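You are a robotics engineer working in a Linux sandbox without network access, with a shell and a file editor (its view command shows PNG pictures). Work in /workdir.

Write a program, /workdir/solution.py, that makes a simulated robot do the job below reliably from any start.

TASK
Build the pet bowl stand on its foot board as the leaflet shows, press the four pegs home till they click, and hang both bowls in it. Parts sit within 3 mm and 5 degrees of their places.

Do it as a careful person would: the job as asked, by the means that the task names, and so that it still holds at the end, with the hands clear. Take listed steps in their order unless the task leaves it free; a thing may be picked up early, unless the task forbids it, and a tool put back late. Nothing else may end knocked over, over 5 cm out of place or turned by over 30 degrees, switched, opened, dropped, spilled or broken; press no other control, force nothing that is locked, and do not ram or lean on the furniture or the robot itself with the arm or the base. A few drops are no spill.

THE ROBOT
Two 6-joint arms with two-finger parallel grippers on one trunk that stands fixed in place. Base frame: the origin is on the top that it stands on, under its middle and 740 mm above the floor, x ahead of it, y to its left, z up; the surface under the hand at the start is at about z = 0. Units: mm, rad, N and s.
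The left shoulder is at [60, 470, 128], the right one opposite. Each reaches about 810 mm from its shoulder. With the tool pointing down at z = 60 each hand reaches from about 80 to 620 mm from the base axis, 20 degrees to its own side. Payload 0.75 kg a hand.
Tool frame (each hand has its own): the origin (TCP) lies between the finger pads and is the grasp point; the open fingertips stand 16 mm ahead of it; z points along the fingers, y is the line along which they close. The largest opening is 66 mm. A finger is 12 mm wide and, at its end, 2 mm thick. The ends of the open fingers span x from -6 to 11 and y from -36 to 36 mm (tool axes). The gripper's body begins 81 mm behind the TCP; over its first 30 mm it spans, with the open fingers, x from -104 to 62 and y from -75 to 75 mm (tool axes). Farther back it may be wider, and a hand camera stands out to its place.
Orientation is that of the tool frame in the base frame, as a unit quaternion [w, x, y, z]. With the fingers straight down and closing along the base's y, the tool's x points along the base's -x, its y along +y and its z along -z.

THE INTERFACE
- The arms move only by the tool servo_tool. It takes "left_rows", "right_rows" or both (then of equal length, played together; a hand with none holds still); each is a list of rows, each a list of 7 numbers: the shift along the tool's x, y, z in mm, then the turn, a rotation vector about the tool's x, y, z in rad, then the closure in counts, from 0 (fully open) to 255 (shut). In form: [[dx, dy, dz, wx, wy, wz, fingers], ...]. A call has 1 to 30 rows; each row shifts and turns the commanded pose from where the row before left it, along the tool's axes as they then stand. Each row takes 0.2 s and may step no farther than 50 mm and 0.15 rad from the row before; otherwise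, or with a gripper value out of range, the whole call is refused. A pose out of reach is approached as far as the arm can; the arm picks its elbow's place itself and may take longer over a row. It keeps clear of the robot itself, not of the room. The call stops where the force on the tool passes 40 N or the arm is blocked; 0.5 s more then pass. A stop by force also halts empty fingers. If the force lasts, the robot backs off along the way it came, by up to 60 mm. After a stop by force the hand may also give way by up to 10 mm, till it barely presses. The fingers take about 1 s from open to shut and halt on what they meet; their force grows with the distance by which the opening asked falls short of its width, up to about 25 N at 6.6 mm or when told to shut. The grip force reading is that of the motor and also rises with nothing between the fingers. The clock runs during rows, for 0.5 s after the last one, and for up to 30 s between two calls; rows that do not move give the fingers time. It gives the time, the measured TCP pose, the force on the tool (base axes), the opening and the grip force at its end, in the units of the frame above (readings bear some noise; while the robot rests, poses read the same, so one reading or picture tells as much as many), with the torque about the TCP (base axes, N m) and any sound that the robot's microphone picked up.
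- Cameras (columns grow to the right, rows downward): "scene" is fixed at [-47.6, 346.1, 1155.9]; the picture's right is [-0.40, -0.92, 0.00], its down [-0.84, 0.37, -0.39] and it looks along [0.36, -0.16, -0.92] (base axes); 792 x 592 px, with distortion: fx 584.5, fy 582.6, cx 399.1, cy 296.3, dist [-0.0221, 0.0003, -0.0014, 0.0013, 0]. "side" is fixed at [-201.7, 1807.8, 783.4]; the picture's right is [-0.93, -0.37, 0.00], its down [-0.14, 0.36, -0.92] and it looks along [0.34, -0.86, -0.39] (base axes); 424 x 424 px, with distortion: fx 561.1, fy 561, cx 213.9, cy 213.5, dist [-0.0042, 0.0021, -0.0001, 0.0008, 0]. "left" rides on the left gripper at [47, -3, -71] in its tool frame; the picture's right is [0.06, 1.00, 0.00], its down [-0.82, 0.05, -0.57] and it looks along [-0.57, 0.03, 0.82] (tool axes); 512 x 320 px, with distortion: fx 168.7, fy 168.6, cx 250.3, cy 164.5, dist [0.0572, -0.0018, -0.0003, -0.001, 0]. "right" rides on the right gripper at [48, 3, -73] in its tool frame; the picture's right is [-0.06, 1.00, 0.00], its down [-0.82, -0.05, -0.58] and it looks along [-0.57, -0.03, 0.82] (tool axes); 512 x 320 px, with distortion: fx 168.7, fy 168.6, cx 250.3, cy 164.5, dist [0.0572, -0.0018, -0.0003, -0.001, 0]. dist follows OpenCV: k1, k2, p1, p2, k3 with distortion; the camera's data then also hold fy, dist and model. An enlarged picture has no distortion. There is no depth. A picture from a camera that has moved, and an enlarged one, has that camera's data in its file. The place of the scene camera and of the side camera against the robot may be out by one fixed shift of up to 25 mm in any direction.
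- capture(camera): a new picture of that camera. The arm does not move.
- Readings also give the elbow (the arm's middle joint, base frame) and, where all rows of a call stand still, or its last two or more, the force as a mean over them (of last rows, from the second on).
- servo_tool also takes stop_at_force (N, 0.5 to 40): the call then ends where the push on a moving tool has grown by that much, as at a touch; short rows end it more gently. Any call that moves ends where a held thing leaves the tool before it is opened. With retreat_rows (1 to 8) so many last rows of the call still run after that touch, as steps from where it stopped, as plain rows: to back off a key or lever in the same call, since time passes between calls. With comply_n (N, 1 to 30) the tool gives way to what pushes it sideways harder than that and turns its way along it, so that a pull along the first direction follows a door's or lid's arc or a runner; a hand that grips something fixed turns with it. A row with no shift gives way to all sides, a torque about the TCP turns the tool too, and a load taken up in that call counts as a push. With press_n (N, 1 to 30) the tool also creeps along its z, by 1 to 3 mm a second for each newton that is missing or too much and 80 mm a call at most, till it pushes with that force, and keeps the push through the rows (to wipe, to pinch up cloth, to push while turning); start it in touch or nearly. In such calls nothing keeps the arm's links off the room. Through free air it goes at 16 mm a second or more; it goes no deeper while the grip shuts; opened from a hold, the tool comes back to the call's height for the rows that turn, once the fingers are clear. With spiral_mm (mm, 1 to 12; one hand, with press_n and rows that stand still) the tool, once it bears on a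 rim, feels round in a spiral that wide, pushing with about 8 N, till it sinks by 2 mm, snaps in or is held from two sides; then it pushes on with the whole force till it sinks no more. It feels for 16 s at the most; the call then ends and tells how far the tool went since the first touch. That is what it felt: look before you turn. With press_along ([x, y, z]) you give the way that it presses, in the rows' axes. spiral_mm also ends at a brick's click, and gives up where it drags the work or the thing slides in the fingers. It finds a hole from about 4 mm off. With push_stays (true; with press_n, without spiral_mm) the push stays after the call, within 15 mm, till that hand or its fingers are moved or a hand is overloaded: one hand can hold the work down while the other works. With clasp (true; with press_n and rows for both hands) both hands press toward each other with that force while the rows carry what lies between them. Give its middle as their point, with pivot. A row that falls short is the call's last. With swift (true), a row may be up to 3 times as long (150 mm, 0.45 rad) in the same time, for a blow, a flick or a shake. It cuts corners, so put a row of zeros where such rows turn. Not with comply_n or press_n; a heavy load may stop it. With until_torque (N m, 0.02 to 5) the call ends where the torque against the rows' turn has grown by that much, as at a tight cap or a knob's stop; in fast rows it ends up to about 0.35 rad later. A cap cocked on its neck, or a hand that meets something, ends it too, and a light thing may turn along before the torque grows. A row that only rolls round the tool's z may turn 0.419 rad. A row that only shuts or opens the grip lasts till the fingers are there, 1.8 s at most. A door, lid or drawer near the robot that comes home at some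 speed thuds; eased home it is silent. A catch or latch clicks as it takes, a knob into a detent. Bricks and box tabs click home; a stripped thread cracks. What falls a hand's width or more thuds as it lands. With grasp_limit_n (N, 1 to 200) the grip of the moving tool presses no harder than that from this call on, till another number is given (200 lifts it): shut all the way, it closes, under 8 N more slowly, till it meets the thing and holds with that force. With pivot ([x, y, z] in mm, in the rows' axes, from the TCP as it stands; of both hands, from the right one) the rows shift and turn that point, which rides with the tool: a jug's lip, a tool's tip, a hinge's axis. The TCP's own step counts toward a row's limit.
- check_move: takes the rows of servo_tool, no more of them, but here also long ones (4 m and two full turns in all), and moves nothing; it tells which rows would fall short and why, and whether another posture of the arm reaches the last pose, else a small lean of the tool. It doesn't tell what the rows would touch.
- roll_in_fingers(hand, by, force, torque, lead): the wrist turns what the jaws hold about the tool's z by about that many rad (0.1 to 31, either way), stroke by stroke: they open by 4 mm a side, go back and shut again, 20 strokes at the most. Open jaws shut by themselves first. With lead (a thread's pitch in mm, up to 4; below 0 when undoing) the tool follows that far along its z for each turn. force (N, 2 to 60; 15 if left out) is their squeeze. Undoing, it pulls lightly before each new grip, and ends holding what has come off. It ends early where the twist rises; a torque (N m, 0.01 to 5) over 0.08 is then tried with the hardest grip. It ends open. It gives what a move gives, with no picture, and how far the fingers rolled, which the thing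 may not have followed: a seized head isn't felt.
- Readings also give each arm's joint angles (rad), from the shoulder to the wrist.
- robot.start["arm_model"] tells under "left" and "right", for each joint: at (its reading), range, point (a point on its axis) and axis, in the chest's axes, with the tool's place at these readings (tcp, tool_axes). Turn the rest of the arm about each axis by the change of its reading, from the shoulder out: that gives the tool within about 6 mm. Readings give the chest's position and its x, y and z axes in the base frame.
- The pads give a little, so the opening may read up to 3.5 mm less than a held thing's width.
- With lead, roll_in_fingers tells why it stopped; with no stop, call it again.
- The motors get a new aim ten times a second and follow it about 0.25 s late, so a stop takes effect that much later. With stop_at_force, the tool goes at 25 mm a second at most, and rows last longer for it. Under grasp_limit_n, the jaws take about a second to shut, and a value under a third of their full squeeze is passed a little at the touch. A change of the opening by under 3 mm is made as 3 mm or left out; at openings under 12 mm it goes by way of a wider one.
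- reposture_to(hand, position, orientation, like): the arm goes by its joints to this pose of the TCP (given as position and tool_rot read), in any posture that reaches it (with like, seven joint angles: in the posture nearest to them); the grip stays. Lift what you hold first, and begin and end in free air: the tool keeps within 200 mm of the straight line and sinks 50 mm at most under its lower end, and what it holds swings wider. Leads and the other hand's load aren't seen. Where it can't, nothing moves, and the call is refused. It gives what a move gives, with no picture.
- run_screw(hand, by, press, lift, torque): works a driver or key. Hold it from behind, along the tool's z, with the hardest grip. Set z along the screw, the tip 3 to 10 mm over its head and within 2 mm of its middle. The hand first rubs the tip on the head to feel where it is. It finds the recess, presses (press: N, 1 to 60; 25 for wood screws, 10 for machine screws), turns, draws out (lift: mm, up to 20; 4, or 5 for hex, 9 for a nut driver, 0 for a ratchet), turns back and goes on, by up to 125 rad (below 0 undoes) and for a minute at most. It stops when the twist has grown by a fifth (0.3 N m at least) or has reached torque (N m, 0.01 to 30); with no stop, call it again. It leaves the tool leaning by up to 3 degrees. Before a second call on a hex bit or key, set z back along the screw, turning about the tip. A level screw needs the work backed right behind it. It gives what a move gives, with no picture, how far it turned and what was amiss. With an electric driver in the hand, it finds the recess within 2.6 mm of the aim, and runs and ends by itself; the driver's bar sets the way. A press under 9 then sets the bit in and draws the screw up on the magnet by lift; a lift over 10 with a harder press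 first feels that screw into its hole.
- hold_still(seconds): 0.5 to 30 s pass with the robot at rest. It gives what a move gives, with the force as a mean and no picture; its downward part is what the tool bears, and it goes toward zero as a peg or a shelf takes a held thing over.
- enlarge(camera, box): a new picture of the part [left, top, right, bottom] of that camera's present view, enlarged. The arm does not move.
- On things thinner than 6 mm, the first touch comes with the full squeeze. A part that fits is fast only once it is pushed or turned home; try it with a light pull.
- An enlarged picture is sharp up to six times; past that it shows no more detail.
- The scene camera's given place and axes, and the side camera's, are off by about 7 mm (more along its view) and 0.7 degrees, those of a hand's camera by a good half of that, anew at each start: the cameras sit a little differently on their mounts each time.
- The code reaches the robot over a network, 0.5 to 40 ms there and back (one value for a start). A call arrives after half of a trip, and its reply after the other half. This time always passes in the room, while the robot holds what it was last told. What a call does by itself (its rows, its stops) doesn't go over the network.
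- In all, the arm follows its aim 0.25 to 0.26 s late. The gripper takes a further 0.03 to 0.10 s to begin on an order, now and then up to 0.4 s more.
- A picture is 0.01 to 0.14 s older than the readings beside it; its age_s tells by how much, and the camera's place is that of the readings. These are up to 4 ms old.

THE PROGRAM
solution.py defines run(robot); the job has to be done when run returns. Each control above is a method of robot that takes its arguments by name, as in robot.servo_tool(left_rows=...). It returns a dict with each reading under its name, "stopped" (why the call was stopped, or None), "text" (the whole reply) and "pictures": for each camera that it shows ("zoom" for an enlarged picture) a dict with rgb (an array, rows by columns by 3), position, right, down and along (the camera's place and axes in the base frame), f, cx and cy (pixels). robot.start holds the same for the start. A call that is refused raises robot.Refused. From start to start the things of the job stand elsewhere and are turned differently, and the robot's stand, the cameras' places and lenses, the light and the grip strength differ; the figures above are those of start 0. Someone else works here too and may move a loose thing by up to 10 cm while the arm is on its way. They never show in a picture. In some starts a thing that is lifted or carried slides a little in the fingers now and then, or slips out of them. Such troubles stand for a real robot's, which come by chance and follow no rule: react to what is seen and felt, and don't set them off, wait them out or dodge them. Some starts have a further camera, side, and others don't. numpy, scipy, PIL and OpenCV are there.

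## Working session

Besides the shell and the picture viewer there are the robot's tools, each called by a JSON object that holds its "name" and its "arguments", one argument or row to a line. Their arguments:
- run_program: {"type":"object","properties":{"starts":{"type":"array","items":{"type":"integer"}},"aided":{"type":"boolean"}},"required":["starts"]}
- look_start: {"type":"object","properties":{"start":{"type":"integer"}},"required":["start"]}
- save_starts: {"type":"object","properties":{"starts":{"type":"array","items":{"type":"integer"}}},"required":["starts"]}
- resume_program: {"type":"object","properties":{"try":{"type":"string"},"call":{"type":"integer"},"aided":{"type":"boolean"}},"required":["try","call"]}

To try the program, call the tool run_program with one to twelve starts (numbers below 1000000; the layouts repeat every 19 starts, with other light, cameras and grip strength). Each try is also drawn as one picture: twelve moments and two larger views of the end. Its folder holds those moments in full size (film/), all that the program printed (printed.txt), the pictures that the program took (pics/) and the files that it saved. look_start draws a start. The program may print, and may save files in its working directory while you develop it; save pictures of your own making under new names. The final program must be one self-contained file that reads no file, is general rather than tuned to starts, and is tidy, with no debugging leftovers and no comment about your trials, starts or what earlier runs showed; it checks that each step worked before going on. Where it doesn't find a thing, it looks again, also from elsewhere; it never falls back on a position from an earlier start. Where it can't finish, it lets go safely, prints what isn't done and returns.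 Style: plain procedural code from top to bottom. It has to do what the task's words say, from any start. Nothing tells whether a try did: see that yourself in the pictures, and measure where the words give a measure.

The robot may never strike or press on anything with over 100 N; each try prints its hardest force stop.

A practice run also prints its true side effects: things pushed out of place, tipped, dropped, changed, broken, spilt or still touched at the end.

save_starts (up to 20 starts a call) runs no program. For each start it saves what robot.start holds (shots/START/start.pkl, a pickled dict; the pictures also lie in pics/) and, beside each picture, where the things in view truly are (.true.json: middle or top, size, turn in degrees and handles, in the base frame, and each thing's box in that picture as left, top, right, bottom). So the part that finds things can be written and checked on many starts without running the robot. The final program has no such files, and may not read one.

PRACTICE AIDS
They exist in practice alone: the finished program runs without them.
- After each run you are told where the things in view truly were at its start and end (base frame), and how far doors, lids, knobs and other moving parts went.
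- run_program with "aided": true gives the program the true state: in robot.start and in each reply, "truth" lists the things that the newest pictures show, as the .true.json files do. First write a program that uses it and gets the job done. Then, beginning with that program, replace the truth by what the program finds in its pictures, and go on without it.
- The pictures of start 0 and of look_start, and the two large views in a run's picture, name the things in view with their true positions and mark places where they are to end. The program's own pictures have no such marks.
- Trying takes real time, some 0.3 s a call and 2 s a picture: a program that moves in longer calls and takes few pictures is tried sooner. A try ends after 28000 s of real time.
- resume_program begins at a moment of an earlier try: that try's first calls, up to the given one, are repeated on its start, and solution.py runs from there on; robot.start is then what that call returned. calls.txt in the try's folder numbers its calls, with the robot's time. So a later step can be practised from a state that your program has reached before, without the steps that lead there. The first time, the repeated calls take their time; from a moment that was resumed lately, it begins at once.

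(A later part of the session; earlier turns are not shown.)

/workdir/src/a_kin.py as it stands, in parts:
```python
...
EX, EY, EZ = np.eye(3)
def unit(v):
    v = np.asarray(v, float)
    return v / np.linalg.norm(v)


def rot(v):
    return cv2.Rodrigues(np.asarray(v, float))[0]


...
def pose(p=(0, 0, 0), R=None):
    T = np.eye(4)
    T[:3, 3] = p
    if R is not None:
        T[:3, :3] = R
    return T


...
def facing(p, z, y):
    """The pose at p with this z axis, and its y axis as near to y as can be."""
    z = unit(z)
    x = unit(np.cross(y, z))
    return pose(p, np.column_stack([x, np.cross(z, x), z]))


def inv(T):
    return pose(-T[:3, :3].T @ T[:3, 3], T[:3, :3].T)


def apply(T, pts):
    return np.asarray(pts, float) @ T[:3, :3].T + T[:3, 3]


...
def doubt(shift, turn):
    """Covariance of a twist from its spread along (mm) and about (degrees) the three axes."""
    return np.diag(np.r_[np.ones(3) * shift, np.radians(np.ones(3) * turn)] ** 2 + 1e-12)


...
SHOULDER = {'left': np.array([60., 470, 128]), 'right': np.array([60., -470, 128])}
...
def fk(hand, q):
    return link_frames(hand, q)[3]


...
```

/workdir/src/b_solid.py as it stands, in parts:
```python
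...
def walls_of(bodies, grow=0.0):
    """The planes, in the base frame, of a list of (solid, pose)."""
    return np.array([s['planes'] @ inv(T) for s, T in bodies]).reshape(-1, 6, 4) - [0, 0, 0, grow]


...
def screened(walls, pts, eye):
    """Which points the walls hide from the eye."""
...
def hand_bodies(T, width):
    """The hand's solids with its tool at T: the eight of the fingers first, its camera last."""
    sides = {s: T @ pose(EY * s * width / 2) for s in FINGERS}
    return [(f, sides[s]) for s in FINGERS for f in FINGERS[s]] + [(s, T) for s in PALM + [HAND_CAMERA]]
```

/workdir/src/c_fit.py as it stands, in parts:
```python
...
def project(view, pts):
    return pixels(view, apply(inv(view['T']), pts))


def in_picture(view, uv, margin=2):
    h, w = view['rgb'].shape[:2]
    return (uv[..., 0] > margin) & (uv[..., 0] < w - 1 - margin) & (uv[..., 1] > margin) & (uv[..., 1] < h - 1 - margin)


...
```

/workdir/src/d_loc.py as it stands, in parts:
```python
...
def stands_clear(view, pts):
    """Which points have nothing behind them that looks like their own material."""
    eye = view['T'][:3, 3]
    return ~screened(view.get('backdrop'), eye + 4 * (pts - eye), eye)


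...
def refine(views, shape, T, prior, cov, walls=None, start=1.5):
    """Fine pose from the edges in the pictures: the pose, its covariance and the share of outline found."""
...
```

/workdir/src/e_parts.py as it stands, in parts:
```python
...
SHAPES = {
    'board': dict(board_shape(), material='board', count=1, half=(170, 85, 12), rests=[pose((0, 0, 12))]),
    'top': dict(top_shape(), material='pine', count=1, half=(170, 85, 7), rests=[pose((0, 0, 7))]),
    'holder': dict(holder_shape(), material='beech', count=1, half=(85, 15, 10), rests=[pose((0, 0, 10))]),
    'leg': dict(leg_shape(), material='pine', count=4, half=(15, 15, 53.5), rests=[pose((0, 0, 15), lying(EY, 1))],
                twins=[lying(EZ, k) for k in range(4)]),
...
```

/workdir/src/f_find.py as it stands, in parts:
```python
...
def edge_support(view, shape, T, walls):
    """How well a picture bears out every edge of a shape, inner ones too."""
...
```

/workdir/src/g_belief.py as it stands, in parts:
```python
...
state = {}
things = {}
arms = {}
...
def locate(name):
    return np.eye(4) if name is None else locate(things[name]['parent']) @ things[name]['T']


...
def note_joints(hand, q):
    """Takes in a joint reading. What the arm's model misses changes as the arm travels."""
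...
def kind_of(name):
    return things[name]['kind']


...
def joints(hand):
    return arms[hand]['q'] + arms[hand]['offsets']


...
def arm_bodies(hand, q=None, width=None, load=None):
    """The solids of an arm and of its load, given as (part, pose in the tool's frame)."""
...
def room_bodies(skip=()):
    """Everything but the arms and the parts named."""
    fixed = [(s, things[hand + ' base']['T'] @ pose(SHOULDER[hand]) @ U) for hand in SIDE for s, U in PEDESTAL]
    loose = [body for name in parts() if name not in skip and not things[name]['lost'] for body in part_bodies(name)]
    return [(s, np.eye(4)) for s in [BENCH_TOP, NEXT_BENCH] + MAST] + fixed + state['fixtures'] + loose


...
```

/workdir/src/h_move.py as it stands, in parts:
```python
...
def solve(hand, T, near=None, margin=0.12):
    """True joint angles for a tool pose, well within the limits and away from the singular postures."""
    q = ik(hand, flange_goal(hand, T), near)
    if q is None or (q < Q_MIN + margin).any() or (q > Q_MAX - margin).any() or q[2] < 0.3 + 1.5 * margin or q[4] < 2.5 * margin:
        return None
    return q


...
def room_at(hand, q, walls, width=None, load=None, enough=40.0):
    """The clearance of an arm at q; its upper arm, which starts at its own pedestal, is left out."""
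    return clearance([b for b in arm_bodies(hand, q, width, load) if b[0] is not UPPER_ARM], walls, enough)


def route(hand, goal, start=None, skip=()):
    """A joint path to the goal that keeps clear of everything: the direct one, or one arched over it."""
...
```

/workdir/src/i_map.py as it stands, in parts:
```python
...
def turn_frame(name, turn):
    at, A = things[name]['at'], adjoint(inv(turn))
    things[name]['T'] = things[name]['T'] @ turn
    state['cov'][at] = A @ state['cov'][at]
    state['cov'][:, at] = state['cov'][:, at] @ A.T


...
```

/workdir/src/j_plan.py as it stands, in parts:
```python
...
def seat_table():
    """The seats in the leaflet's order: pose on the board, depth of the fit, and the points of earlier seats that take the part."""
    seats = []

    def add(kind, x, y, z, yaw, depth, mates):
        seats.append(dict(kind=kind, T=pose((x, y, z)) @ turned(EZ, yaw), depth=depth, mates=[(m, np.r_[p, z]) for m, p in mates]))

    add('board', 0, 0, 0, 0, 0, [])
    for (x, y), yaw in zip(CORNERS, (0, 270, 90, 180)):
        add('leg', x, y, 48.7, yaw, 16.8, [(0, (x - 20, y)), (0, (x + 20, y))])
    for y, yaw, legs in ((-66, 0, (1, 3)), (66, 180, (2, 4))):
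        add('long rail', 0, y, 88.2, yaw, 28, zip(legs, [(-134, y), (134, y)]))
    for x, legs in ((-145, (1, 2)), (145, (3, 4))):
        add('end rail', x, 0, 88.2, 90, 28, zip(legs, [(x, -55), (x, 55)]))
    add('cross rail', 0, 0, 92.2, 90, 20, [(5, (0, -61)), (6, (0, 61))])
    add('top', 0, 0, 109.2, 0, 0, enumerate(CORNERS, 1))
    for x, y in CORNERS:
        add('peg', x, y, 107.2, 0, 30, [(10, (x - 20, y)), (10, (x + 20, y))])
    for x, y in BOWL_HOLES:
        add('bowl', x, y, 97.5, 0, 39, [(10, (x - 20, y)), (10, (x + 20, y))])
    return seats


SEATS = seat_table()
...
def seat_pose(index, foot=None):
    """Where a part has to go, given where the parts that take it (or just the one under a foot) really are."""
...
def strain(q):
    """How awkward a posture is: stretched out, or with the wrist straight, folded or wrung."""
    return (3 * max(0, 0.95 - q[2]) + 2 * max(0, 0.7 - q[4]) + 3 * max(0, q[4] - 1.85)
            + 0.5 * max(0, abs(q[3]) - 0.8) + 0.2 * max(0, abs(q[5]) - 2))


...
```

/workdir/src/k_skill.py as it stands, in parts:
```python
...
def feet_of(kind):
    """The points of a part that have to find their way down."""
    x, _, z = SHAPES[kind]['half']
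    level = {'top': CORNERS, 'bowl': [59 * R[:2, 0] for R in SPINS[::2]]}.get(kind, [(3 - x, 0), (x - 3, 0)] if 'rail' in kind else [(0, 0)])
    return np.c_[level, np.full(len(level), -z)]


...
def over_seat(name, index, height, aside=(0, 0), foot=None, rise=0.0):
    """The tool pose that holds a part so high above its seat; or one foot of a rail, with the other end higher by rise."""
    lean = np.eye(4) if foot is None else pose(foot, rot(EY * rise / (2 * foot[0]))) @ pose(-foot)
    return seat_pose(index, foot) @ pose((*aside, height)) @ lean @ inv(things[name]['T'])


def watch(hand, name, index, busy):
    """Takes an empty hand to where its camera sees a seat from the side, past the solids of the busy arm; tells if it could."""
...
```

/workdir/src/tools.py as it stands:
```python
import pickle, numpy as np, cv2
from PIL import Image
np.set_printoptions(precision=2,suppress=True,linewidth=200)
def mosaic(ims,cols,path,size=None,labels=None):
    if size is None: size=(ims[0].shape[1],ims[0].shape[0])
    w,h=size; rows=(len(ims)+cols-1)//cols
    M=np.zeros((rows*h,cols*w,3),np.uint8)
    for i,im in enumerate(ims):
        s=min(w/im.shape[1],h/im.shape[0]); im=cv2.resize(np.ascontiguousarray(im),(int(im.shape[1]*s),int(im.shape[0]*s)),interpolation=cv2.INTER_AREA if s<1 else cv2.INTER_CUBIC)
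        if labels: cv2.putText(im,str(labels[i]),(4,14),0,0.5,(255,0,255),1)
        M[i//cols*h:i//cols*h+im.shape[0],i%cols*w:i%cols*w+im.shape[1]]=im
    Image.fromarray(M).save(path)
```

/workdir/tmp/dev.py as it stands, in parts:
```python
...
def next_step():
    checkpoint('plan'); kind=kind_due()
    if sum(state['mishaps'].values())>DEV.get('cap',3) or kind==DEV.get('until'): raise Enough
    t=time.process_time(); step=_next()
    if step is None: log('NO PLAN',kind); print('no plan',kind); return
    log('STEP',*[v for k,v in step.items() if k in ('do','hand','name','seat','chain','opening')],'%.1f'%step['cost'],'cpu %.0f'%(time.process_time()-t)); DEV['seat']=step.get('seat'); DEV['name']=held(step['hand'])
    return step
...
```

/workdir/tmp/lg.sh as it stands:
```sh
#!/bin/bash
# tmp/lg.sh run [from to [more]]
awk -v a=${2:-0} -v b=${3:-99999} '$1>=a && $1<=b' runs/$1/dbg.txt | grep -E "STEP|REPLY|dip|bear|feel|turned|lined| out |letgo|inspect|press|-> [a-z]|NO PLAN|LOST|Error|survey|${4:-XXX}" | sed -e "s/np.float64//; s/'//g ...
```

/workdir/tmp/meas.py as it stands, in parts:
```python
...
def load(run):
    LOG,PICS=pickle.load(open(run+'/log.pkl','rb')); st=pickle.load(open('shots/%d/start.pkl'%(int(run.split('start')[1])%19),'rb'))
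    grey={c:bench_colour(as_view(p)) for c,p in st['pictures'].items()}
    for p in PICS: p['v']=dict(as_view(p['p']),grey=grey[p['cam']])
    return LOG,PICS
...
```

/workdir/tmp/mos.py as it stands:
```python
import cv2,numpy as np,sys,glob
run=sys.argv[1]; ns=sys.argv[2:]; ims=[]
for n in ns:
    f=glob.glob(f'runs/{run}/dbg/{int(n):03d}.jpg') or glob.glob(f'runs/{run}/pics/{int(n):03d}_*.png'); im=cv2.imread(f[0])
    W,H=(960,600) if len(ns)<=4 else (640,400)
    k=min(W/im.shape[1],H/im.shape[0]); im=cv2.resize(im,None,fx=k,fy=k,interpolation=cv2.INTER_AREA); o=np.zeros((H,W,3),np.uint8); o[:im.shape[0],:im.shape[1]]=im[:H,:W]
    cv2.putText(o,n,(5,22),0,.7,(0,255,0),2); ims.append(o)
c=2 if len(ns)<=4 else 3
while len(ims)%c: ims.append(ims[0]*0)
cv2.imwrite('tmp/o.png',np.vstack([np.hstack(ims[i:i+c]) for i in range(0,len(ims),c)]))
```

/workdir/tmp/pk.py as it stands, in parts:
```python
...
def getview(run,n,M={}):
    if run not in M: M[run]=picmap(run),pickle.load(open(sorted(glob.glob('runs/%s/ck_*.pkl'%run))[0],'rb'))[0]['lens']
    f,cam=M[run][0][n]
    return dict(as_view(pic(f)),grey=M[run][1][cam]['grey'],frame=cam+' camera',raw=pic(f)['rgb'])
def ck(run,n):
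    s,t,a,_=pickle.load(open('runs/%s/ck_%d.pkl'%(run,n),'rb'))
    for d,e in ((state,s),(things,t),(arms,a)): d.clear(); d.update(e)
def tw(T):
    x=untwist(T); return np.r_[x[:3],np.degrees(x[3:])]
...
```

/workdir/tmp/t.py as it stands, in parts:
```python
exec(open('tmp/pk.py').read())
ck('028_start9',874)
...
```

View /workdir/tmp/o.png

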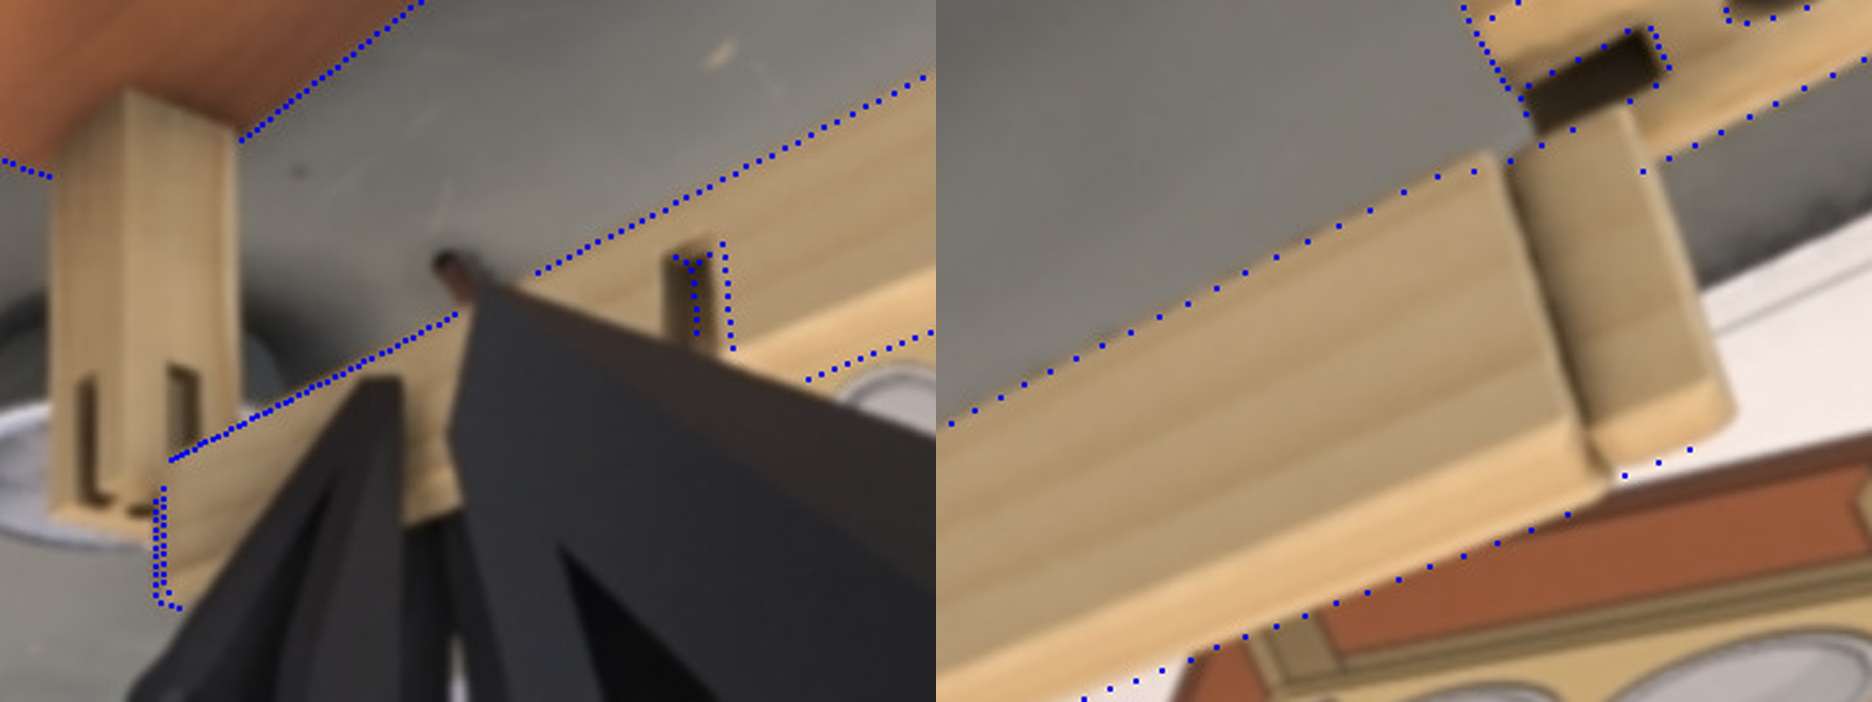

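```bash
cd /workdir; cat tmp/pk.py; cat > tmp/t1.py <<'EOF'
exec(open('tmp/pk.py').read())
run='024_start2'
obs=pickle.load(open(f'runs/{run}/obs.pkl','rb'))
ims=[]
for n in (396,417,427):
  for o in obs:
    if o['n']==n and o['name']=='long rail 2':
        v=getview(run,n); v['T']=o['V']; v['backdrop']=o['backdrop']; sh=SHAPES['long rail']
        for dx in (-8,-5,-2,0,3,6):
            pr=doubt((3,3,3),(1.5,1.5,1.5)); T=o['U']@pose((dx,0,0))
            U,post,share=refine([v],sh,T,T,pr,o['walls'],2.0)
            print(n,o['frame'],dx,tw(inv(o['T'])@U),'%.2f'%share,'%.1f'%edge_support(v,sh,U,o['walls']))
EOF
python3 tmp/t1.py; grep -n "def edge_support" -A12 src/*.py | cut -c1-200;  awk '$1>=367 && $1<=401' runs/024_start2/dbg.txt | grep -E "long rail 2|STEP|take" | cut -c1-140
```

```text
exec(open('tmp/meas.py').read())
import pickle,copy
def picmap(run):
    """call number -> picture path"""
    calls=pickle.load(open('runs/%s/calls.pkl'%run,'rb')); fs=sorted(glob.glob('runs/%s/pics/*.json'%run),key=lambda f:int(f.split('/')[-1].split('_')[0]))
    J=[(f,json.load(open(f))) for f in fs]; out={}; j=0
    for n,(k,kw,r) in enumerate(calls,1):
        if k in('capture','enlarge'):
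            p=list(r['pictures'].values())[0]
            for i in range(j,len(J)):
                d=J[i][1]
                if abs(d['f']-p['f'])<.2 and abs(d['cx']-p['cx'])<.2 and np.abs(np.array(d['position'])-p['position']).max()<.11: out[n]=(J[i][0][:-5]+'.png',kw['camera']); j=i+1; break
    return out
def getview(run,n,M={}):
    if run not in M: M[run]=picmap(run),pickle.load(open(sorted(glob.glob('runs/%s/ck_*.pkl'%run))[0],'rb'))[0]['lens']
    f,cam=M[run][0][n]
    return dict(as_view(pic(f)),grey=M[run][1][cam]['grey'],frame=cam+' camera',raw=pic(f)['rgb'])
def ck(run,n):
    s,t,a,_=pickle.load(open('runs/%s/ck_%d.pkl'%(run,n),'rb'))
    for d,e in ((state,s),(things,t),(arms,a)): d.clear(); d.update(e)
def tw(T):
    x=untwist(T); return np.r_[x[:3],np.degrees(x[3:])]
np.set_printoptions(suppress=True,precision=2,linewidth=180)
src/f_find.py:41:def edge_support(view, shape, T, walls):
src/f_find.py-42-    """How well a picture bears out every edge of a shape, inner ones too."""
src/f_find.py-43-    P, N, outline, uv, normal, _, level = edges_in_view(view, shape, T, walls)
src/f_find.py-44-    if not len(P):
src/f_find.py-45-        return 0.0
src/f_find.py-46-    px = view['f'][0] / apply(inv(view['T']) @ T, P)[:, 2]
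src/f_find.py-47-    offset, strength = find_edges(view, shape['material'], uv, normal, outline, level, int(0.7 * np.median(px)) + 2)
src/f_find.py-48-    return ((strength * (np.abs(offset) < np.maximum(0.7 * px, 1.0)[:, None])).max(1).clip(0, 0.3) - 0.1).sum()
src/f_find.py-49-
src/f_find.py-50-
src/f_find.py-51-def guesses(view, kind, contour, level):
src/f_find.py-52-    """Poses of a part lying on the bench whose outline fits a blob's, with their scores."""
src/f_find.py-53-    shape, field = SHAPES[kind], outline_field(view, SHAPES[kind]['material'])
367   426    obs left  long rail 2 True 0.95 [-0.4 -0.6  0.   0.2 -0.2  0. ] prior [1.8 2.1 0.6 0.7 1.2 2.8]
367   426 STEP pass left [('left', 152), ('right', 77)] 1.8 cpu 0
369   428    obs left  long rail 2 True 0.90 [-3.5 -0.4 -0.2 -0.4 -0.1  0.9] prior [1.5 1.7 0.2 0.6 0.3 2. ]
371   432    obs right long rail 2 True 0.92 [ 1.6  0.5 -0.9 -0.1 -0.  -0.3] prior [1.  1.1 1.  0.7 0.3 0.3]
371   432 settle_twin . long rail 2 -> False 
373   434    obs right long rail 2 True 0.89 [ 0.  -0.3 -0.4  0.  -0.1 -0.2] prior [0.7 0.4 0.5 0.6 0.2 0.2]
375   436    obs right long rail 2 True 0.92 [-0.  -0.4 -0.5  0.1 -0.1 -0. ] prior [0.6 0.4 0.4 0.6 0.2 0.1]
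379   439 close_in right long rail 2 . 38 -> None cpu 0.5
380   440 take right long rail 2 . -> True 
384   450    obs right long rail 2 True 0.92 [ 0.3 -0.4  0.1  0.1 -0.  -0.5] prior [1.9 1.3 3.5 0.8 2.8 1.2]
384   450 STEP place right 5 41.2 [('right', 152)] 0.3 cpu 0
386   453    obs right long rail 2 True 0.96 [ 2.2  0.3  0.1  0.  -0.1  0.1] prior [2.4 0.4 2.6 0.7 2.  0.3]
387   457 watch left long rail 2 5 . -> True 
388   457    obs right long rail 2 True 0.97 [ 1.2  0.  -0.1  0.   0.  -0. ] prior [1.7 0.2 0.4 0.7 0.2 0.1]
389   457    obs scene long rail 2 True 0.81 [ 0.1  1.2  0.  -0.4 -0.  -0.1] prior [1.5 0.6 0.6 0.7 0.2 0.2]
390   457    obs left  long rail 2 True 0.70 [ 1.1 -0.6 -1.1 -0.4 -0.1 -0.4] prior [0.5 0.5 0.6 0.7 0.2 0.2]
392   460    obs left  long rail 2 True 0.69 [-0.1 -0.6  0.  -0.6  0.5  0. ] prior [0.4 0.5 0.4 0.7 0.2 0.2]
393   460    obs right long rail 2 True 0.97 [ 0.1 -0.1  0.1  0.1 -0.1  0. ] prior [0.5 0.2 0.2 0.6 0.1 0.1]
394   460    obs scene long rail 2 True 0.87 [ 0.2  0.7  0.1 -0.5 -0.  -0. ] prior [0.3 0.3 0.3 0.6 0.1 0.1]
400   465    obs left  long rail 2 True 0.74 [-0.1 -0.1  0.5 -0.   0.2 -0.2] prior [0.4 0.4 0.4 0.6 0.1 0.1]
401   465    obs right long rail 2 True 0.92 [ 0.  -0.1 -0.   0.1 -0.1  0. ] prior [0.5 0.2 0.2 0.6 0.1 0.1]Traceback (most recent call last):
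  File "/workdir/tmp/t1.py", line 3, in <module>
    obs=pickle.load(open(f'runs/{run}/obs.pkl','rb'))
                    ~~~~^^^^^^^^^^^^^^^^^^^^^^^^^^^^
FileNotFoundError: [Errno 2] No such file or directory: 'runs/024_start2/obs.pkl'
```

```bash
cd /workdir; grep -n "STEP\|^ *[0-9]* *[0-9]* place\|SEATED" runs/024_start7/dbg.txt | cut -d: -f2- | cut -c1-110 | sed -n '/cross rail/,$p' | head -30
```

```text
555   619 STEP pick right cross rail 42 [('right', 6), ('left', 0)] 1.2 cpu 1
570   640 STEP put down right 40.9 [('right', 60), ('left', 0)] 1.1 cpu 0
580   653 STEP pick left cross rail 42 [('left', 0)] 0.0 cpu 0
591   670 STEP place left 9 40.9 [('left', 60)] 0.0 cpu 0
718   768 place . -> does not go in cpu 8.3
725   774 STEP put down left 40.9 [('left', 60), ('left', 0)] 2.2 cpu 0
735   794 STEP pick left cross rail 42 [('left', 0)] 0.5 cpu 0
745   808 STEP place left 9 40.9 [('left', 60)] 0.5 cpu 0
845   884 place . -> swung in the fingers cpu 6.9
852   890 STEP put down left 40.9 [('left', 60), ('left', 0)] 2.8 cpu 0
861   909 STEP pick left cross rail 42 [('left', 0)] 1.0 cpu 0
871   923 STEP place left 9 40.9 [('left', 60)] 1.0 cpu 0
991  1012 place . -> does not go in cpu 8.6
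998  1019 STEP put down left 40.9 [('left', 60), ('left', 0)] 3.3 cpu 0
1008  1039 STEP pick left cross rail 42 [('left', 0)] 1.5 cpu 0
1018  1049 STEP place left 9 40.9 [('left', 60)] 1.5 cpu 0
1152  1152 place . -> does not go in cpu 9.2
1159  1159 STEP put down left 40.9 [('left', 60), ('left', 0)] 3.7 cpu 1
1170  1180 STEP pick left cross rail 42 [('left', 0)] 2.0 cpu 0
1180  1194 STEP place left 9 40.9 [('left', 60)] 2.0 cpu 0
1319  1296 place . -> does not go in cpu 6.9
1326  1302 STEP place left 9 40.9 [('left', 60)] 3.2 cpu 0
1391  1371 place . -> None cpu 4.3
1391  1371 SEATED
1391  1371 STEP pick left top 55.5 [('left', 0)] 0.0 cpu 0
1401  1382 STEP place left 10 53.5 [('left', 14)] 0.0 cpu 0
1424  1404 place . -> None cpu 2.3
1424  1404 SEATED
1424  1404 STEP pick left peg 1 46 [('left', 3)] 2.1 cpu 2
```

```bash
cd /workdir; tmp/lg.sh 024_start7 591 640 "obs.*(cross|long)|watch" | cut -c1-120 | head -60; python3 tmp/mos.py 024_start7 596 597 598 599
```

```text
591 670 obs left cross rail True 0.97 [ 0.3 0. -1. -0. -0.5 0.1] prior [1.9 0.4 1.8 0.7 2.8 1.2]
591 670 STEP place left 9 40.9 [(left, 60)] 0.0 cpu 0
593 673 obs left cross rail True 0.95 [-0.5 0. -0.4 -0. 0.1 -0.1] prior [2. 0.3 1.6 0.7 2.2 0.4]
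593 673 obs left long rail 2 True 1.00 [-0.3 0.1 0.1 -0.2 0. -0.1] prior [1.1 0.9 0.8 1. 0.2 0.3]
593 673 watch right cross rail 9 . -> False 
594 673 obs left long rail 2 True 1.00 [-0.2 0.1 0.1 -0.2 0. 0. ] prior [0.8 0.3 0.3 0.9 0.2 0.1]
594 673 obs left cross rail True 0.97 [-0.6 0. -0.4 -0. -0.2 -0.1] prior [1.6 0.2 0.6 0.7 0.9 0.2]
595 673 obs scene long rail 1 True 0.94 [-0.1 -0.2 -0. 0.3 -0. 0. ] prior [0.4 0.4 0.2 0.4 0.1 0.1]
595 673 obs scene long rail 2 True 1.00 [ 0.5 -0.1 0.1 1.4 -0. 0.1] prior [0.6 0.3 0.2 0.8 0.1 0.1]
597 676 obs left cross rail True 0.92 [ 0. 0. -0.1 0. 0.1 -0. ] prior [1.3 0.2 0.5 0.7 0.8 0.2]
598 676 obs scene long rail 1 True 0.96 [-0.1 -0. 0.1 0.3 -0. 0. ] prior [0.2 0.1 0.2 0.4 0.1 0.1]
598 676 obs scene long rail 2 True 0.96 [-0.1 0. 0. 1. -0. 0. ] prior [0.2 0.1 0.2 0.6 0.1 0.1]
601 678 obs left cross rail True 0.94 [ 0.5 -0. 0. -0. 0.3 0. ] prior [1.2 0.2 0.4 0.7 0.7 0.2]
601 678 lined 60.0 tilt 5 [[-0.4 -0.9 36.3] [-1.4 0.7 23.7]] [0.1 6. 0.8]
602 680 dip 8.7 [[-0.3 -0.9 24.0] [-1.0 0.6 15.9]] [-0.1 3.8 0.7] F [-1.1, 0.7, 5.2]
603 680 obs left cross rail True 0.99 [-0.2 0.1 0.1 0. -3.3 -0.1] prior [1.2 0.2 0.8 0.7 4. 0.3]
603 680 out [1 1] 1 [[0.1 -0.9 20.9] [-0.3 0.5 19.4]] [-0.1 0.7 0.7]
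605 682 obs left cross rail True 0.93 [ 0. 0. -0.2 0. -0. -0. ] prior [1.1 0.2 0.5 0.7 0.7 0.2]
606 682 obs scene long rail 1 True 0.98 [ 0.2 -0.1 0.2 -1.2 0. 0.1] prior [1.3 1.2 0.2 1.6 0.1 0.4]
606 682 obs scene long rail 2 True 0.94 [ 0. -0.4 0.1 0.8 -0. 0. ] prior [1.3 1.2 0.2 1.6 0.1 0.4]
607 682 obs left cross rail True 1.00 [-0.1 -0. -0. 0. -0.2 0. ] prior [1. 0.2 0.4 0.7 0.6 0.2]
608 683 lined 60.0 tilt 8 [[0.0 1.0 36.4] [-1.1 0.9 24.1]] [-0.1 5.8 -0. ]
609 685 dip 9.1 [[-1.0 1.0 23.2] [-1.7 1.4 16.1]] [-0.4 3.3 0.2] F [-3.5, 5.7, -0.1]
610 685 obs left cross rail True 0.96 [-0.2 0. 0. 0. -2.9 -0.2] prior [1.1 0.2 0.8 0.7 4. 0.3]
610 685 out [1 1] 1 [[-0.6 1.1 20.5] [-1.1 1.5 19.2]] [-0.3 0.6 0.2]
612 687 obs left cross rail True 0.94 [ 0.1 -0. -0.2 0. -0. -0. ] prior [1. 0.2 0.4 0.7 0.6 0.2]
613 687 obs scene long rail 1 True 0.98 [ 0.1 -0.3 0.2 -1.1 0. 0.1] prior [1.3 1.2 0.2 1.6 0.1 0.4]
613 687 obs scene long rail 2 True 0.94 [ 0.7 -0.2 0.1 0.8 -0. -0. ] prior [1.3 1.2 0.2 1.6 0.1 0.4]
617 690 obs left cross rail True 0.99 [-0.1 -0.1 -0.1 -0. 0. 0. ] prior [0.9 0.1 0.4 0.7 0.5 0.2]
621 694 lined 60.0 tilt 12 [[-0.5 -1.9 37.0] [-1.8 -0.1 23.3]] [0.4 6.5 0.9]
622 695 dip 8.3 [[0.9 -3.1 24.2] [-0.0 -0.2 14.9]] [-0.1 4.4 1.4] F [-0.8, 3.0, 7.6]
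623 695 obs left cross rail True 0.92 [ 0.2 0. 0.5 0. -4.1 0.1] prior [1.1 0.2 0.8 0.7 4. 0.3]
623 695 out [1 1] 1 [[1.4 -3.2 20.6] [0.9 -0.1 19.5]] [0. 0.5 1.5]
625 697 obs left cross rail True 0.86 [-0.2 -0. -0. 0. -0.1 0. ] prior [1. 0.2 0.4 0.7 0.6 0.2]
626 697 obs scene long rail 1 True 0.98 [ 0.2 -0.4 0.1 -1.2 0. 0. ] prior [1.3 1.2 0.2 1.6 0.1 0.4]
626 697 obs scene long rail 2 True 0.94 [-0. -0.4 0.1 0.8 -0. -0. ] prior [1.3 1.2 0.2 1.6 0.1 0.4]
627 697 obs left cross rail True 0.99 [-0.4 -0.1 -0.2 -0.1 -0.1 0. ] prior [1. 0.1 0.4 0.7 0.5 0.2]
627 697 lined 60.0 tilt 15 [[0.2 1.4 35.8] [-1.0 1.7 24.1]] [0. 5.6 0.1]
628 699 dip 9.1 [[0.3 1.4 23.4] [-0.7 1.7 15.5]] [-0.4 3.7 0.2] F [0.4, 2.4, 6.5]
629 699 obs left cross rail True 0.87 [ 0.5 -0. -0.2 0. -4.2 0. ] prior [1.2 0.2 0.8 0.7 4. 0.3]
629 699 out [1 1] 1 [[1.1 1.4 18.8] [0.4 1.8 19.7]] [-0.4 -0.5 0.2]
631 701 obs left long rail 1 True 0.69 [ 0.3 -0.8 0.1 -0.2 0. 0.1] prior [1.3 1.3 0.3 1.6 0.2 0.4]
631 701 obs left cross rail True 0.92 [-0.1 -0. -0.1 0. -0.1 0. ] prior [1.1 0.2 0.4 0.7 0.6 0.2]
632 701 obs scene long rail 1 True 0.98 [ 0. 0.3 0. -1.1 0. -0. ] prior [1.2 0.6 0.2 1.6 0.1 0.3]
632 701 obs scene long rail 2 True 0.97 [ 0. -0.4 0.1 0.8 -0. -0. ] prior [1.3 1.2 0.2 1.6 0.1 0.4]
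638 706 obs left long rail 1 True 0.95 [ 0. -0.3 0.2 -0.1 -0.1 -0. ] prior [0.7 0.4 0.3 0.9 0.2 0.2]
638 706 obs left cross rail True 0.95 [-0.2 -0.1 -0.1 -0. -0.4 0.1] prior [1.1 0.1 0.3 0.7 0.5 0.2]
640 708 lined 60.0 tilt 20 [[0.3 -1.7 37.3] [-1.3 -1.1 23.7]] [0.2 6.4 0.2]Traceback (most recent call last):
  File "/workdir/tmp/mos.py", line 4, in <module>
    f=glob.glob(f'runs/{run}/dbg/{int(n):03d}.jpg') or glob.glob(f'runs/{run}/pics/{int(n):03d}_*.png'); im=cv2.imread(f[0])
                                                                                                                       ~^^^
IndexError: list index out of range
```

```bash
cd /workdir; python3 tmp/mos.py 024_start7 593 598 603 631; sed -n 1,103p src/e_parts.py
```

```text
# ---------------------------------------------------------------- the parts (origin in the middle, z up as built)

CORNERS = [(145 * i, 66 * j) for i in (-1, 1) for j in (-1, 1)]
BOWL_HOLES = [(-70, 0), (70, 0)]
HOLDER_HOLES = [(x, 0) for x in (-66, -22, 22, 66)]


def lying(axis, quarters):
    return rot(axis * quarters * np.pi / 2)


def rail_shape(length, body, height, cuts=()):
    h = height / 2
    return block_shape([(-body / 2, body / 2, -7, 7, -h, h), (-length / 2, length / 2, -4, 4, -h, h)], cuts, 0.9)


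def with_rings(shape, rings):
    return dict(shape, edges=np.vstack([shape['edges']] + rings))


def leg_shape():
    shape = block_shape([(-15, 15, -15, 15, -36.7, 53.5), (-8, 8, -8, 8, -53.5, -36.7)],
                        [(7.6, 16, -4.25, 4.25, 25.7, 54), (-4.25, 4.25, 7.6, 16, 25.7, 54)], 0.3, 1.5)
    return with_rings(shape, [ring_points(EZ * 53.5, 4.25, (0, -90))])


def top_shape():
    shape = block_shape([(-170, 170, -85, 85, -7, 7)], bevel=0.6, step=3)
    E = shape['edges']
    holes = [(x, y, 56.5) for x, y in BOWL_HOLES] + [(x, y, 4.75) for x, y in CORNERS]
    shape.update(edges=E[(np.abs(E[:, 0]) < 163) | (np.abs(E[:, 1]) < 78)], holes=holes)
    return with_rings(shape, [ring_points([x, y, 7 * up], r, (90 - 90 * up, -90), 0.2, 3) for x, y, r in holes for up in (1, -1)])


def peg_shape():
    """The peg's gloss mirrors the background along its outline, so it looks a little thinner than it is."""
    rings = (21, 7, (0, 58)), (19, 8.85, (58, 90)), (9, 8.85, (180, 90)), (-19.6, 3.85, (140, 90)), (-21, 2.8, (180, 140))
    rows = [row for z, radius, faces in rings for row in ring_points(EZ * z, radius, faces, step=1.5)]
    for radius, lo, hi in ((8.85, 9.7, 19), (3.85, -19.3, 8.5)):
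        rows += [np.r_[0, 0, z, way * EZ, np.zeros(6), radius] for z in np.arange(lo, hi, 1.3) for way in (1, -1)]
    return dict(edges=np.array(rows), boxes=[], holes=[], rods=[(8.45, 9.2, 18.8), (3.55, -19.6, 9.2)], scale=0.04)


def bowl_shape():
    rim = ring_points(EZ * 20.3, 63.5, (0, 165), step=3) + ring_points(EZ * 20.5, 54.3, (0, -78), step=3)
    return dict(edges=np.array(rim), boxes=[], holes=[], rods=[(48, -20, 18)])


def holder_shape():
    shape = block_shape([(-85, 85, -15, 15, -10, 10)], step=3)
    return with_rings(shape, [ring_points([x, y, 10], 4.4, (0, -90)) for x, y in HOLDER_HOLES])


def board_shape():
    return block_shape([(-170, 170, -85, 85, -12, 12)], [(x - 8.5, x + 8.5, y - 8.5, y + 8.5, -6, 13) for x, y in CORNERS], 0.3, 2.5)


def finger_shape(width):
    """The outline of the two fingers as their hand's camera sees it, in the tool's frame."""
    wires = [((14.2, 13.1, -9.3), (9.4, 1.3, 16.1)), ((9.4, 0, 16.1), (-0.7, 0, 16.3)), ((-0.7, 0, 16.3), (-22.9, 6.3, -45))]
    rows = []
    for side in (1, -1):
        for wire in np.add(wires, [0, width / 2, 0]) * [1, side, 1]:
            rows += edge_points(*wire[::side], np.zeros(3), np.zeros(3), 0.0, 1.5)[1:-1]
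    return dict(edges=np.array(rows), boxes=[], holes=[], rods=[], material='finger', half=(15, 40, 20))


def rail_rests(height):
    return [pose((0, 0, height / 2)), pose((0, 0, 7), lying(EX, 1))]


# rests: the ways it can lie on the bench; twins: turns that look alike from afar; same: turns that change nothing.
HALF_TURNS = [np.eye(3), lying(EZ, 2), lying(EX, 2), lying(EY, 2)]
SHAPES = {
    'board': dict(board_shape(), material='board', count=1, half=(170, 85, 12), rests=[pose((0, 0, 12))]),
    'top': dict(top_shape(), material='pine', count=1, half=(170, 85, 7), rests=[pose((0, 0, 7))]),
    'holder': dict(holder_shape(), material='beech', count=1, half=(85, 15, 10), rests=[pose((0, 0, 10))]),
    'leg': dict(leg_shape(), material='pine', count=4, half=(15, 15, 53.5), rests=[pose((0, 0, 15), lying(EY, 1))],
                twins=[lying(EZ, k) for k in range(4)]),
    'long rail': dict(rail_shape(272.6, 258.6, 28, [(-4.25, 4.25, 2.1, 8, -6, 15)]), material='pine', count=2,
                      half=(136.3, 7, 14), rests=rail_rests(28), twins=HALF_TURNS),
    'end rail': dict(rail_shape(114.6, 100.6, 28), material='pine', count=2, half=(57.3, 7, 14), rests=rail_rests(28)),
    'cross rail': dict(rail_shape(126.6, 116.6, 20), material='pine', count=1, half=(63.3, 7, 10), rests=rail_rests(20)),
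    'peg': dict(peg_shape(), material='peg', count=4, half=(9, 9, 21), rests=[pose((0, 0, 7.3), rot(EY * np.radians(80)))]),
    'bowl': dict(bowl_shape(), material='steel', count=2, half=(63.5, 63.5, 20.5), rests=[pose((0, 0, 20.5))]),
}


def hull_solids(kind):
    x, y, z = SHAPES[kind]['half']
    if kind == 'bowl':
        return [(solid((-47, 47, -21, 21, -z), (-61, 61, -26, 26, z)), turned(EZ, 45 * k)) for k in range(4)]
    if kind == 'peg':
        return [(box(-8.5, 8.5, -8.5, 8.5, 9, z, 6), np.eye(4)), (box(-4, 4, -4, 4, -z, 9, 6), np.eye(4))]
    if kind == 'leg':
        return [(box(-x, x, -y, y, -36.7, z), np.eye(4)), (box(-8, 8, -8, 8, -z, -36.7), np.eye(4))]
    return [(box(-x, x, -y, y, -z, z), np.eye(4))]


HULLS = {kind: hull_solids(kind) for kind in SHAPES}
PEG_HOLES = [box(x - 5.5, x + 5.5, y - 5.5, y + 5.5, 6.5, 7.2) for x, y in CORNERS]
```

View /workdir/tmp/o.png

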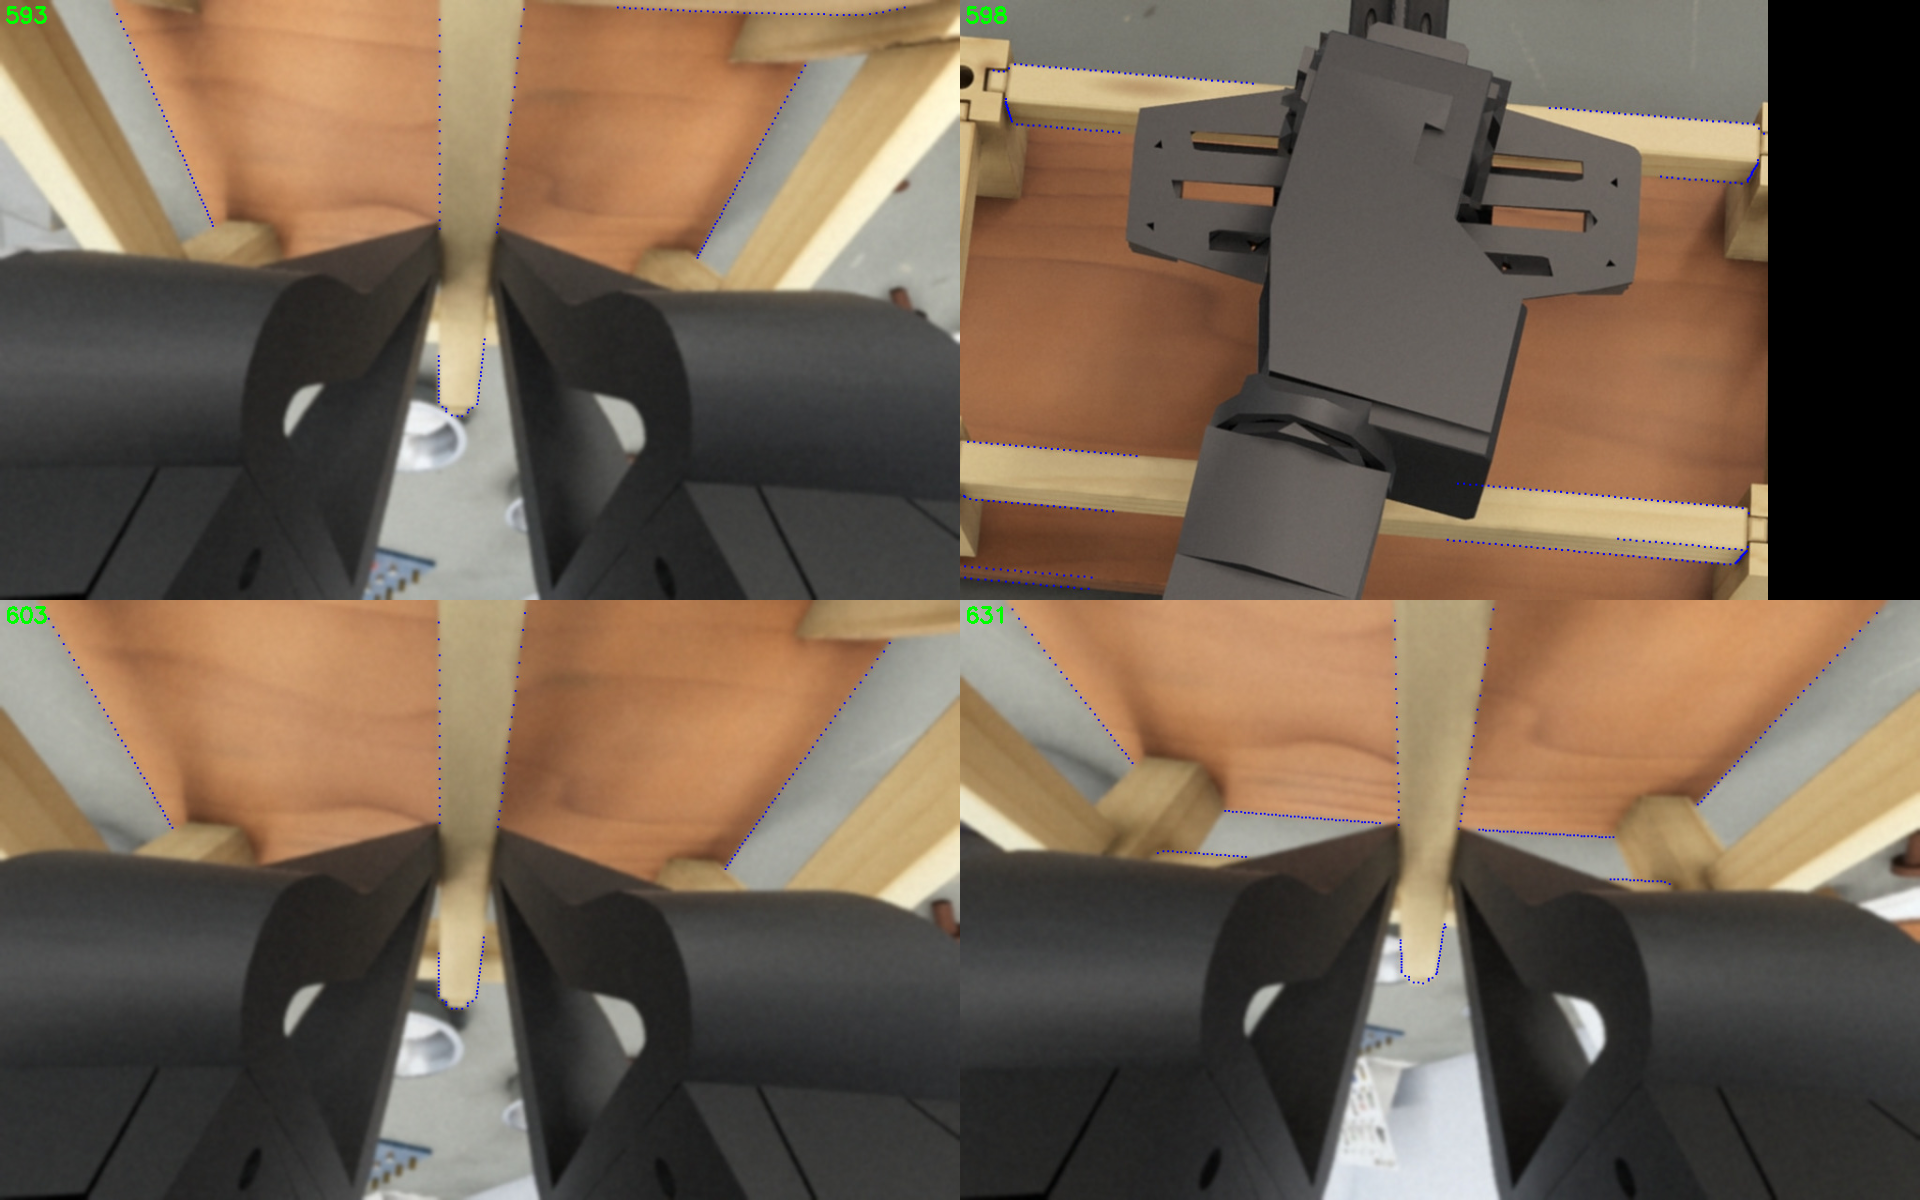

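```bash
cd /workdir; cat tmp/meas.py | head -20; cat > tmp/t1.py <<'EOF'
exec(open('tmp/pk.py').read())
ck('024_start7',591)
name='cross rail'; index=9; hand='left'
print(locate('board')[:3,3], np.degrees(np.arctan2(locate('board')[1,0],locate('board')[0,0])))
step=next_step(); turn_frame(name,step['turn'])
q=solve(hand,over_seat(name,index,50),None,0.03); note_joints(hand,q-arms[hand]['offsets'])
low = solve(hand, over_seat(name, index, 10), joints(hand), 0.0)
busy=arm_bodies(hand, low) + arm_bodies(hand)
hand='right'
rng, seat, feet, lens = np.random.default_rng(0), seat_pose(index), feet_of(kind_of(name)), state['lens'][hand]
walls, blinds = walls_of(room_bodies()), walls_of(room_bodies([name]) + busy)
points = apply(seat, np.vstack([feet * [share, share, 1] + EZ * (SEATS[index]['depth'] + up) for share in (1, 0.6) for up in (3, 16)]))
target, mount, found, best = points.mean(0), things[hand + ' camera']['T'], [], None
for turn, slope, distance, u, v in rng.uniform((-1.9, 0.3, 200, -1.0, -0.6), (1.9, 0.9, 600, 1.0, 0.2), (1500, 5)):
    back = unit(rot(EZ * turn) @ unit((SHOULDER[hand] - target) * [1, 1, 0]) + EZ * slope)
    eye = facing(target + back * distance, -back, rng.normal(size=3)) @ inv(facing((0, 0, 0), (u, v, 1), EY))
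    q = solve(hand, eye @ inv(mount), None, 0.15)
    if q is not None: found.append((turn,slope,distance,q,eye))
print(len(found),target)
for turn,slope,distance,q,eye in found[:12]:
    own = walls_of(hand_bodies(eye @ inv(mount), arms[hand]['width'])[:8], 3)
    print(round(turn,2),round(slope,2),int(distance), in_picture(lens, project(dict(lens, T=eye), points), 20).mean(), screened(blinds, points, eye[:3, 3]).mean(), screened(own, points, eye[:3, 3]).mean(), room_at(hand, q, walls), room_at(hand, q, walls_of(busy), enough=70), strain(q))
EOF
python3 tmp/t1.py
```

```text
import sys,time; sys.path.insert(0,'src')
import glob; exec(''.join(open(f).read() for f in sorted(glob.glob('src/[a-w]_*.py'))))
from tools import *
def draw(view,shape,T,k=1,im=None,walls=None):
    if im is None: im=cv2.resize(view['rgb'].astype(np.uint8),None,fx=k,fy=k,interpolation=cv2.INTER_CUBIC)
    P,N,O,uv,n,_=edges_in_view(view,shape,T,walls)
    for u,o in zip(uv,O):
        x,y=np.round((u+.5)*k-.5).astype(int); im[y:y+1,x:x+1]=(0,0,255) if o else (255,0,0)
    return im
def board(a=145,b=65,m=8.8,L=170,W=85):
    return dict(block_shape([(-L,L,-W,W,0,24)],[(x-m,x+m,y-m,y+m,6,25) for x in(-a,a) for y in(-b,b)],0.5),material='board')
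def report(view,shape,T,O_only=True,R=1.2):
    P,N,O,uv,n,_=edges_in_view(view,shape,T)
    C=inv(view['T'])@T
    sc=((pixels(view,apply(C,P+0.1*N))-uv)*n).sum(1)*10
    off,st=find_edges(view,shape['material'],uv,n,O,int(R*np.median(sc))+1)
    e=off[:,0]; w=st[:,0]
    E=shape['edges']; i=np.argmin(((P[:,None]-E[None,:,:3])**2).sum(2),1); D=E[i,3:6]; Q=E[i,:3]
    key=[(int(np.abs(d).argmax()),)+tuple(np.round(p*(np.abs(d)<.5),1))+(np.sign(p@np.abs(d)) if abs(p@np.abs(d))>40 and shape['material']=='board' and p[2]>1 and abs(p[0])<169 and abs(p[1])<84 else 0,) for p,d in zip(Q,D)]
    for k in sorted(set(key)):
[156.85 231.95  11.68] 30.99317089740052
556 [157.34 232.38 123.38]
-0.44 0.9 592 1.0 1.0 1.0 40.0 70 0.0522734575937168
0.72 0.53 254 1.0 0.0 0.75 40.0 32.16403522410834 0.3825301621117744
0.27 0.49 437 1.0 0.5 0.0 40.0 70 0.2880672919605465
-0.36 0.42 236 1.0 0.0 0.0 -31.523131918665484 45.913209443868304 0.6931061721306545
0.65 0.42 576 1.0 0.0 0.0 40.0 70 0.4663365587460546
0.89 0.73 572 1.0 0.5 0.875 40.0 70 0.11087536486210772
-0.08 0.44 520 1.0 0.125 0.0 40.0 70 0.0
0.15 0.57 572 1.0 0.375 0.75 40.0 70 0.5578451250752705
0.05 0.86 226 1.0 0.5 0.0 23.450121581817655 41.55565552112739 0.7536863717214898
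-0.59 0.56 586 1.0 1.0 0.0 36.288894482912056 70 0.3780732517224872
-0.33 0.79 450 1.0 0.5 0.25 -27.419039441782143 70 0.30531499823090213
0.2 0.66 539 1.0 0.5 0.0 40.0 70 0.7811483890170448
```

```bash
cd /workdir; awk '$1>=591 && $1<=594' runs/024_start7/dbg.txt | grep -v obs | cut -c1-140; grep -h "no free way" runs/02[3-9]*/dbg.txt | wc -l; grep "no free way" runs/02[3-9]*/dbg.txt | cut -c1-100 | head -30; cat >> tmp/t1.py <<'EOF'
print(joints('right'), joints('left'))
def travel(hand,goal,skip=()):
    print('goal',goal, fk(hand,goal)[:3,3]); p=route(hand,goal); print(p is not None); return None
print(watch('right',name,index,busy))
EOF
python3 tmp/t1.py | tail -4
```

```text
591   670 pick . -> None 
591   670 CHECKPOINT plan
591   670 STEP place left 9 40.9 [('left', 60)] 0.0 cpu 0
592   673 travel left . -> None 
593   673 watch right cross rail 9 . -> False 
0
[-0.54 -0.7   2.03  0.02  1.62 -0.04] [ 1.17 -0.3   2.09  0.01  1.36  0.15]
goal [ 1.25 -0.    1.61  0.67  0.73  0.42] [139.98  33.85 307.63]
True
True
```

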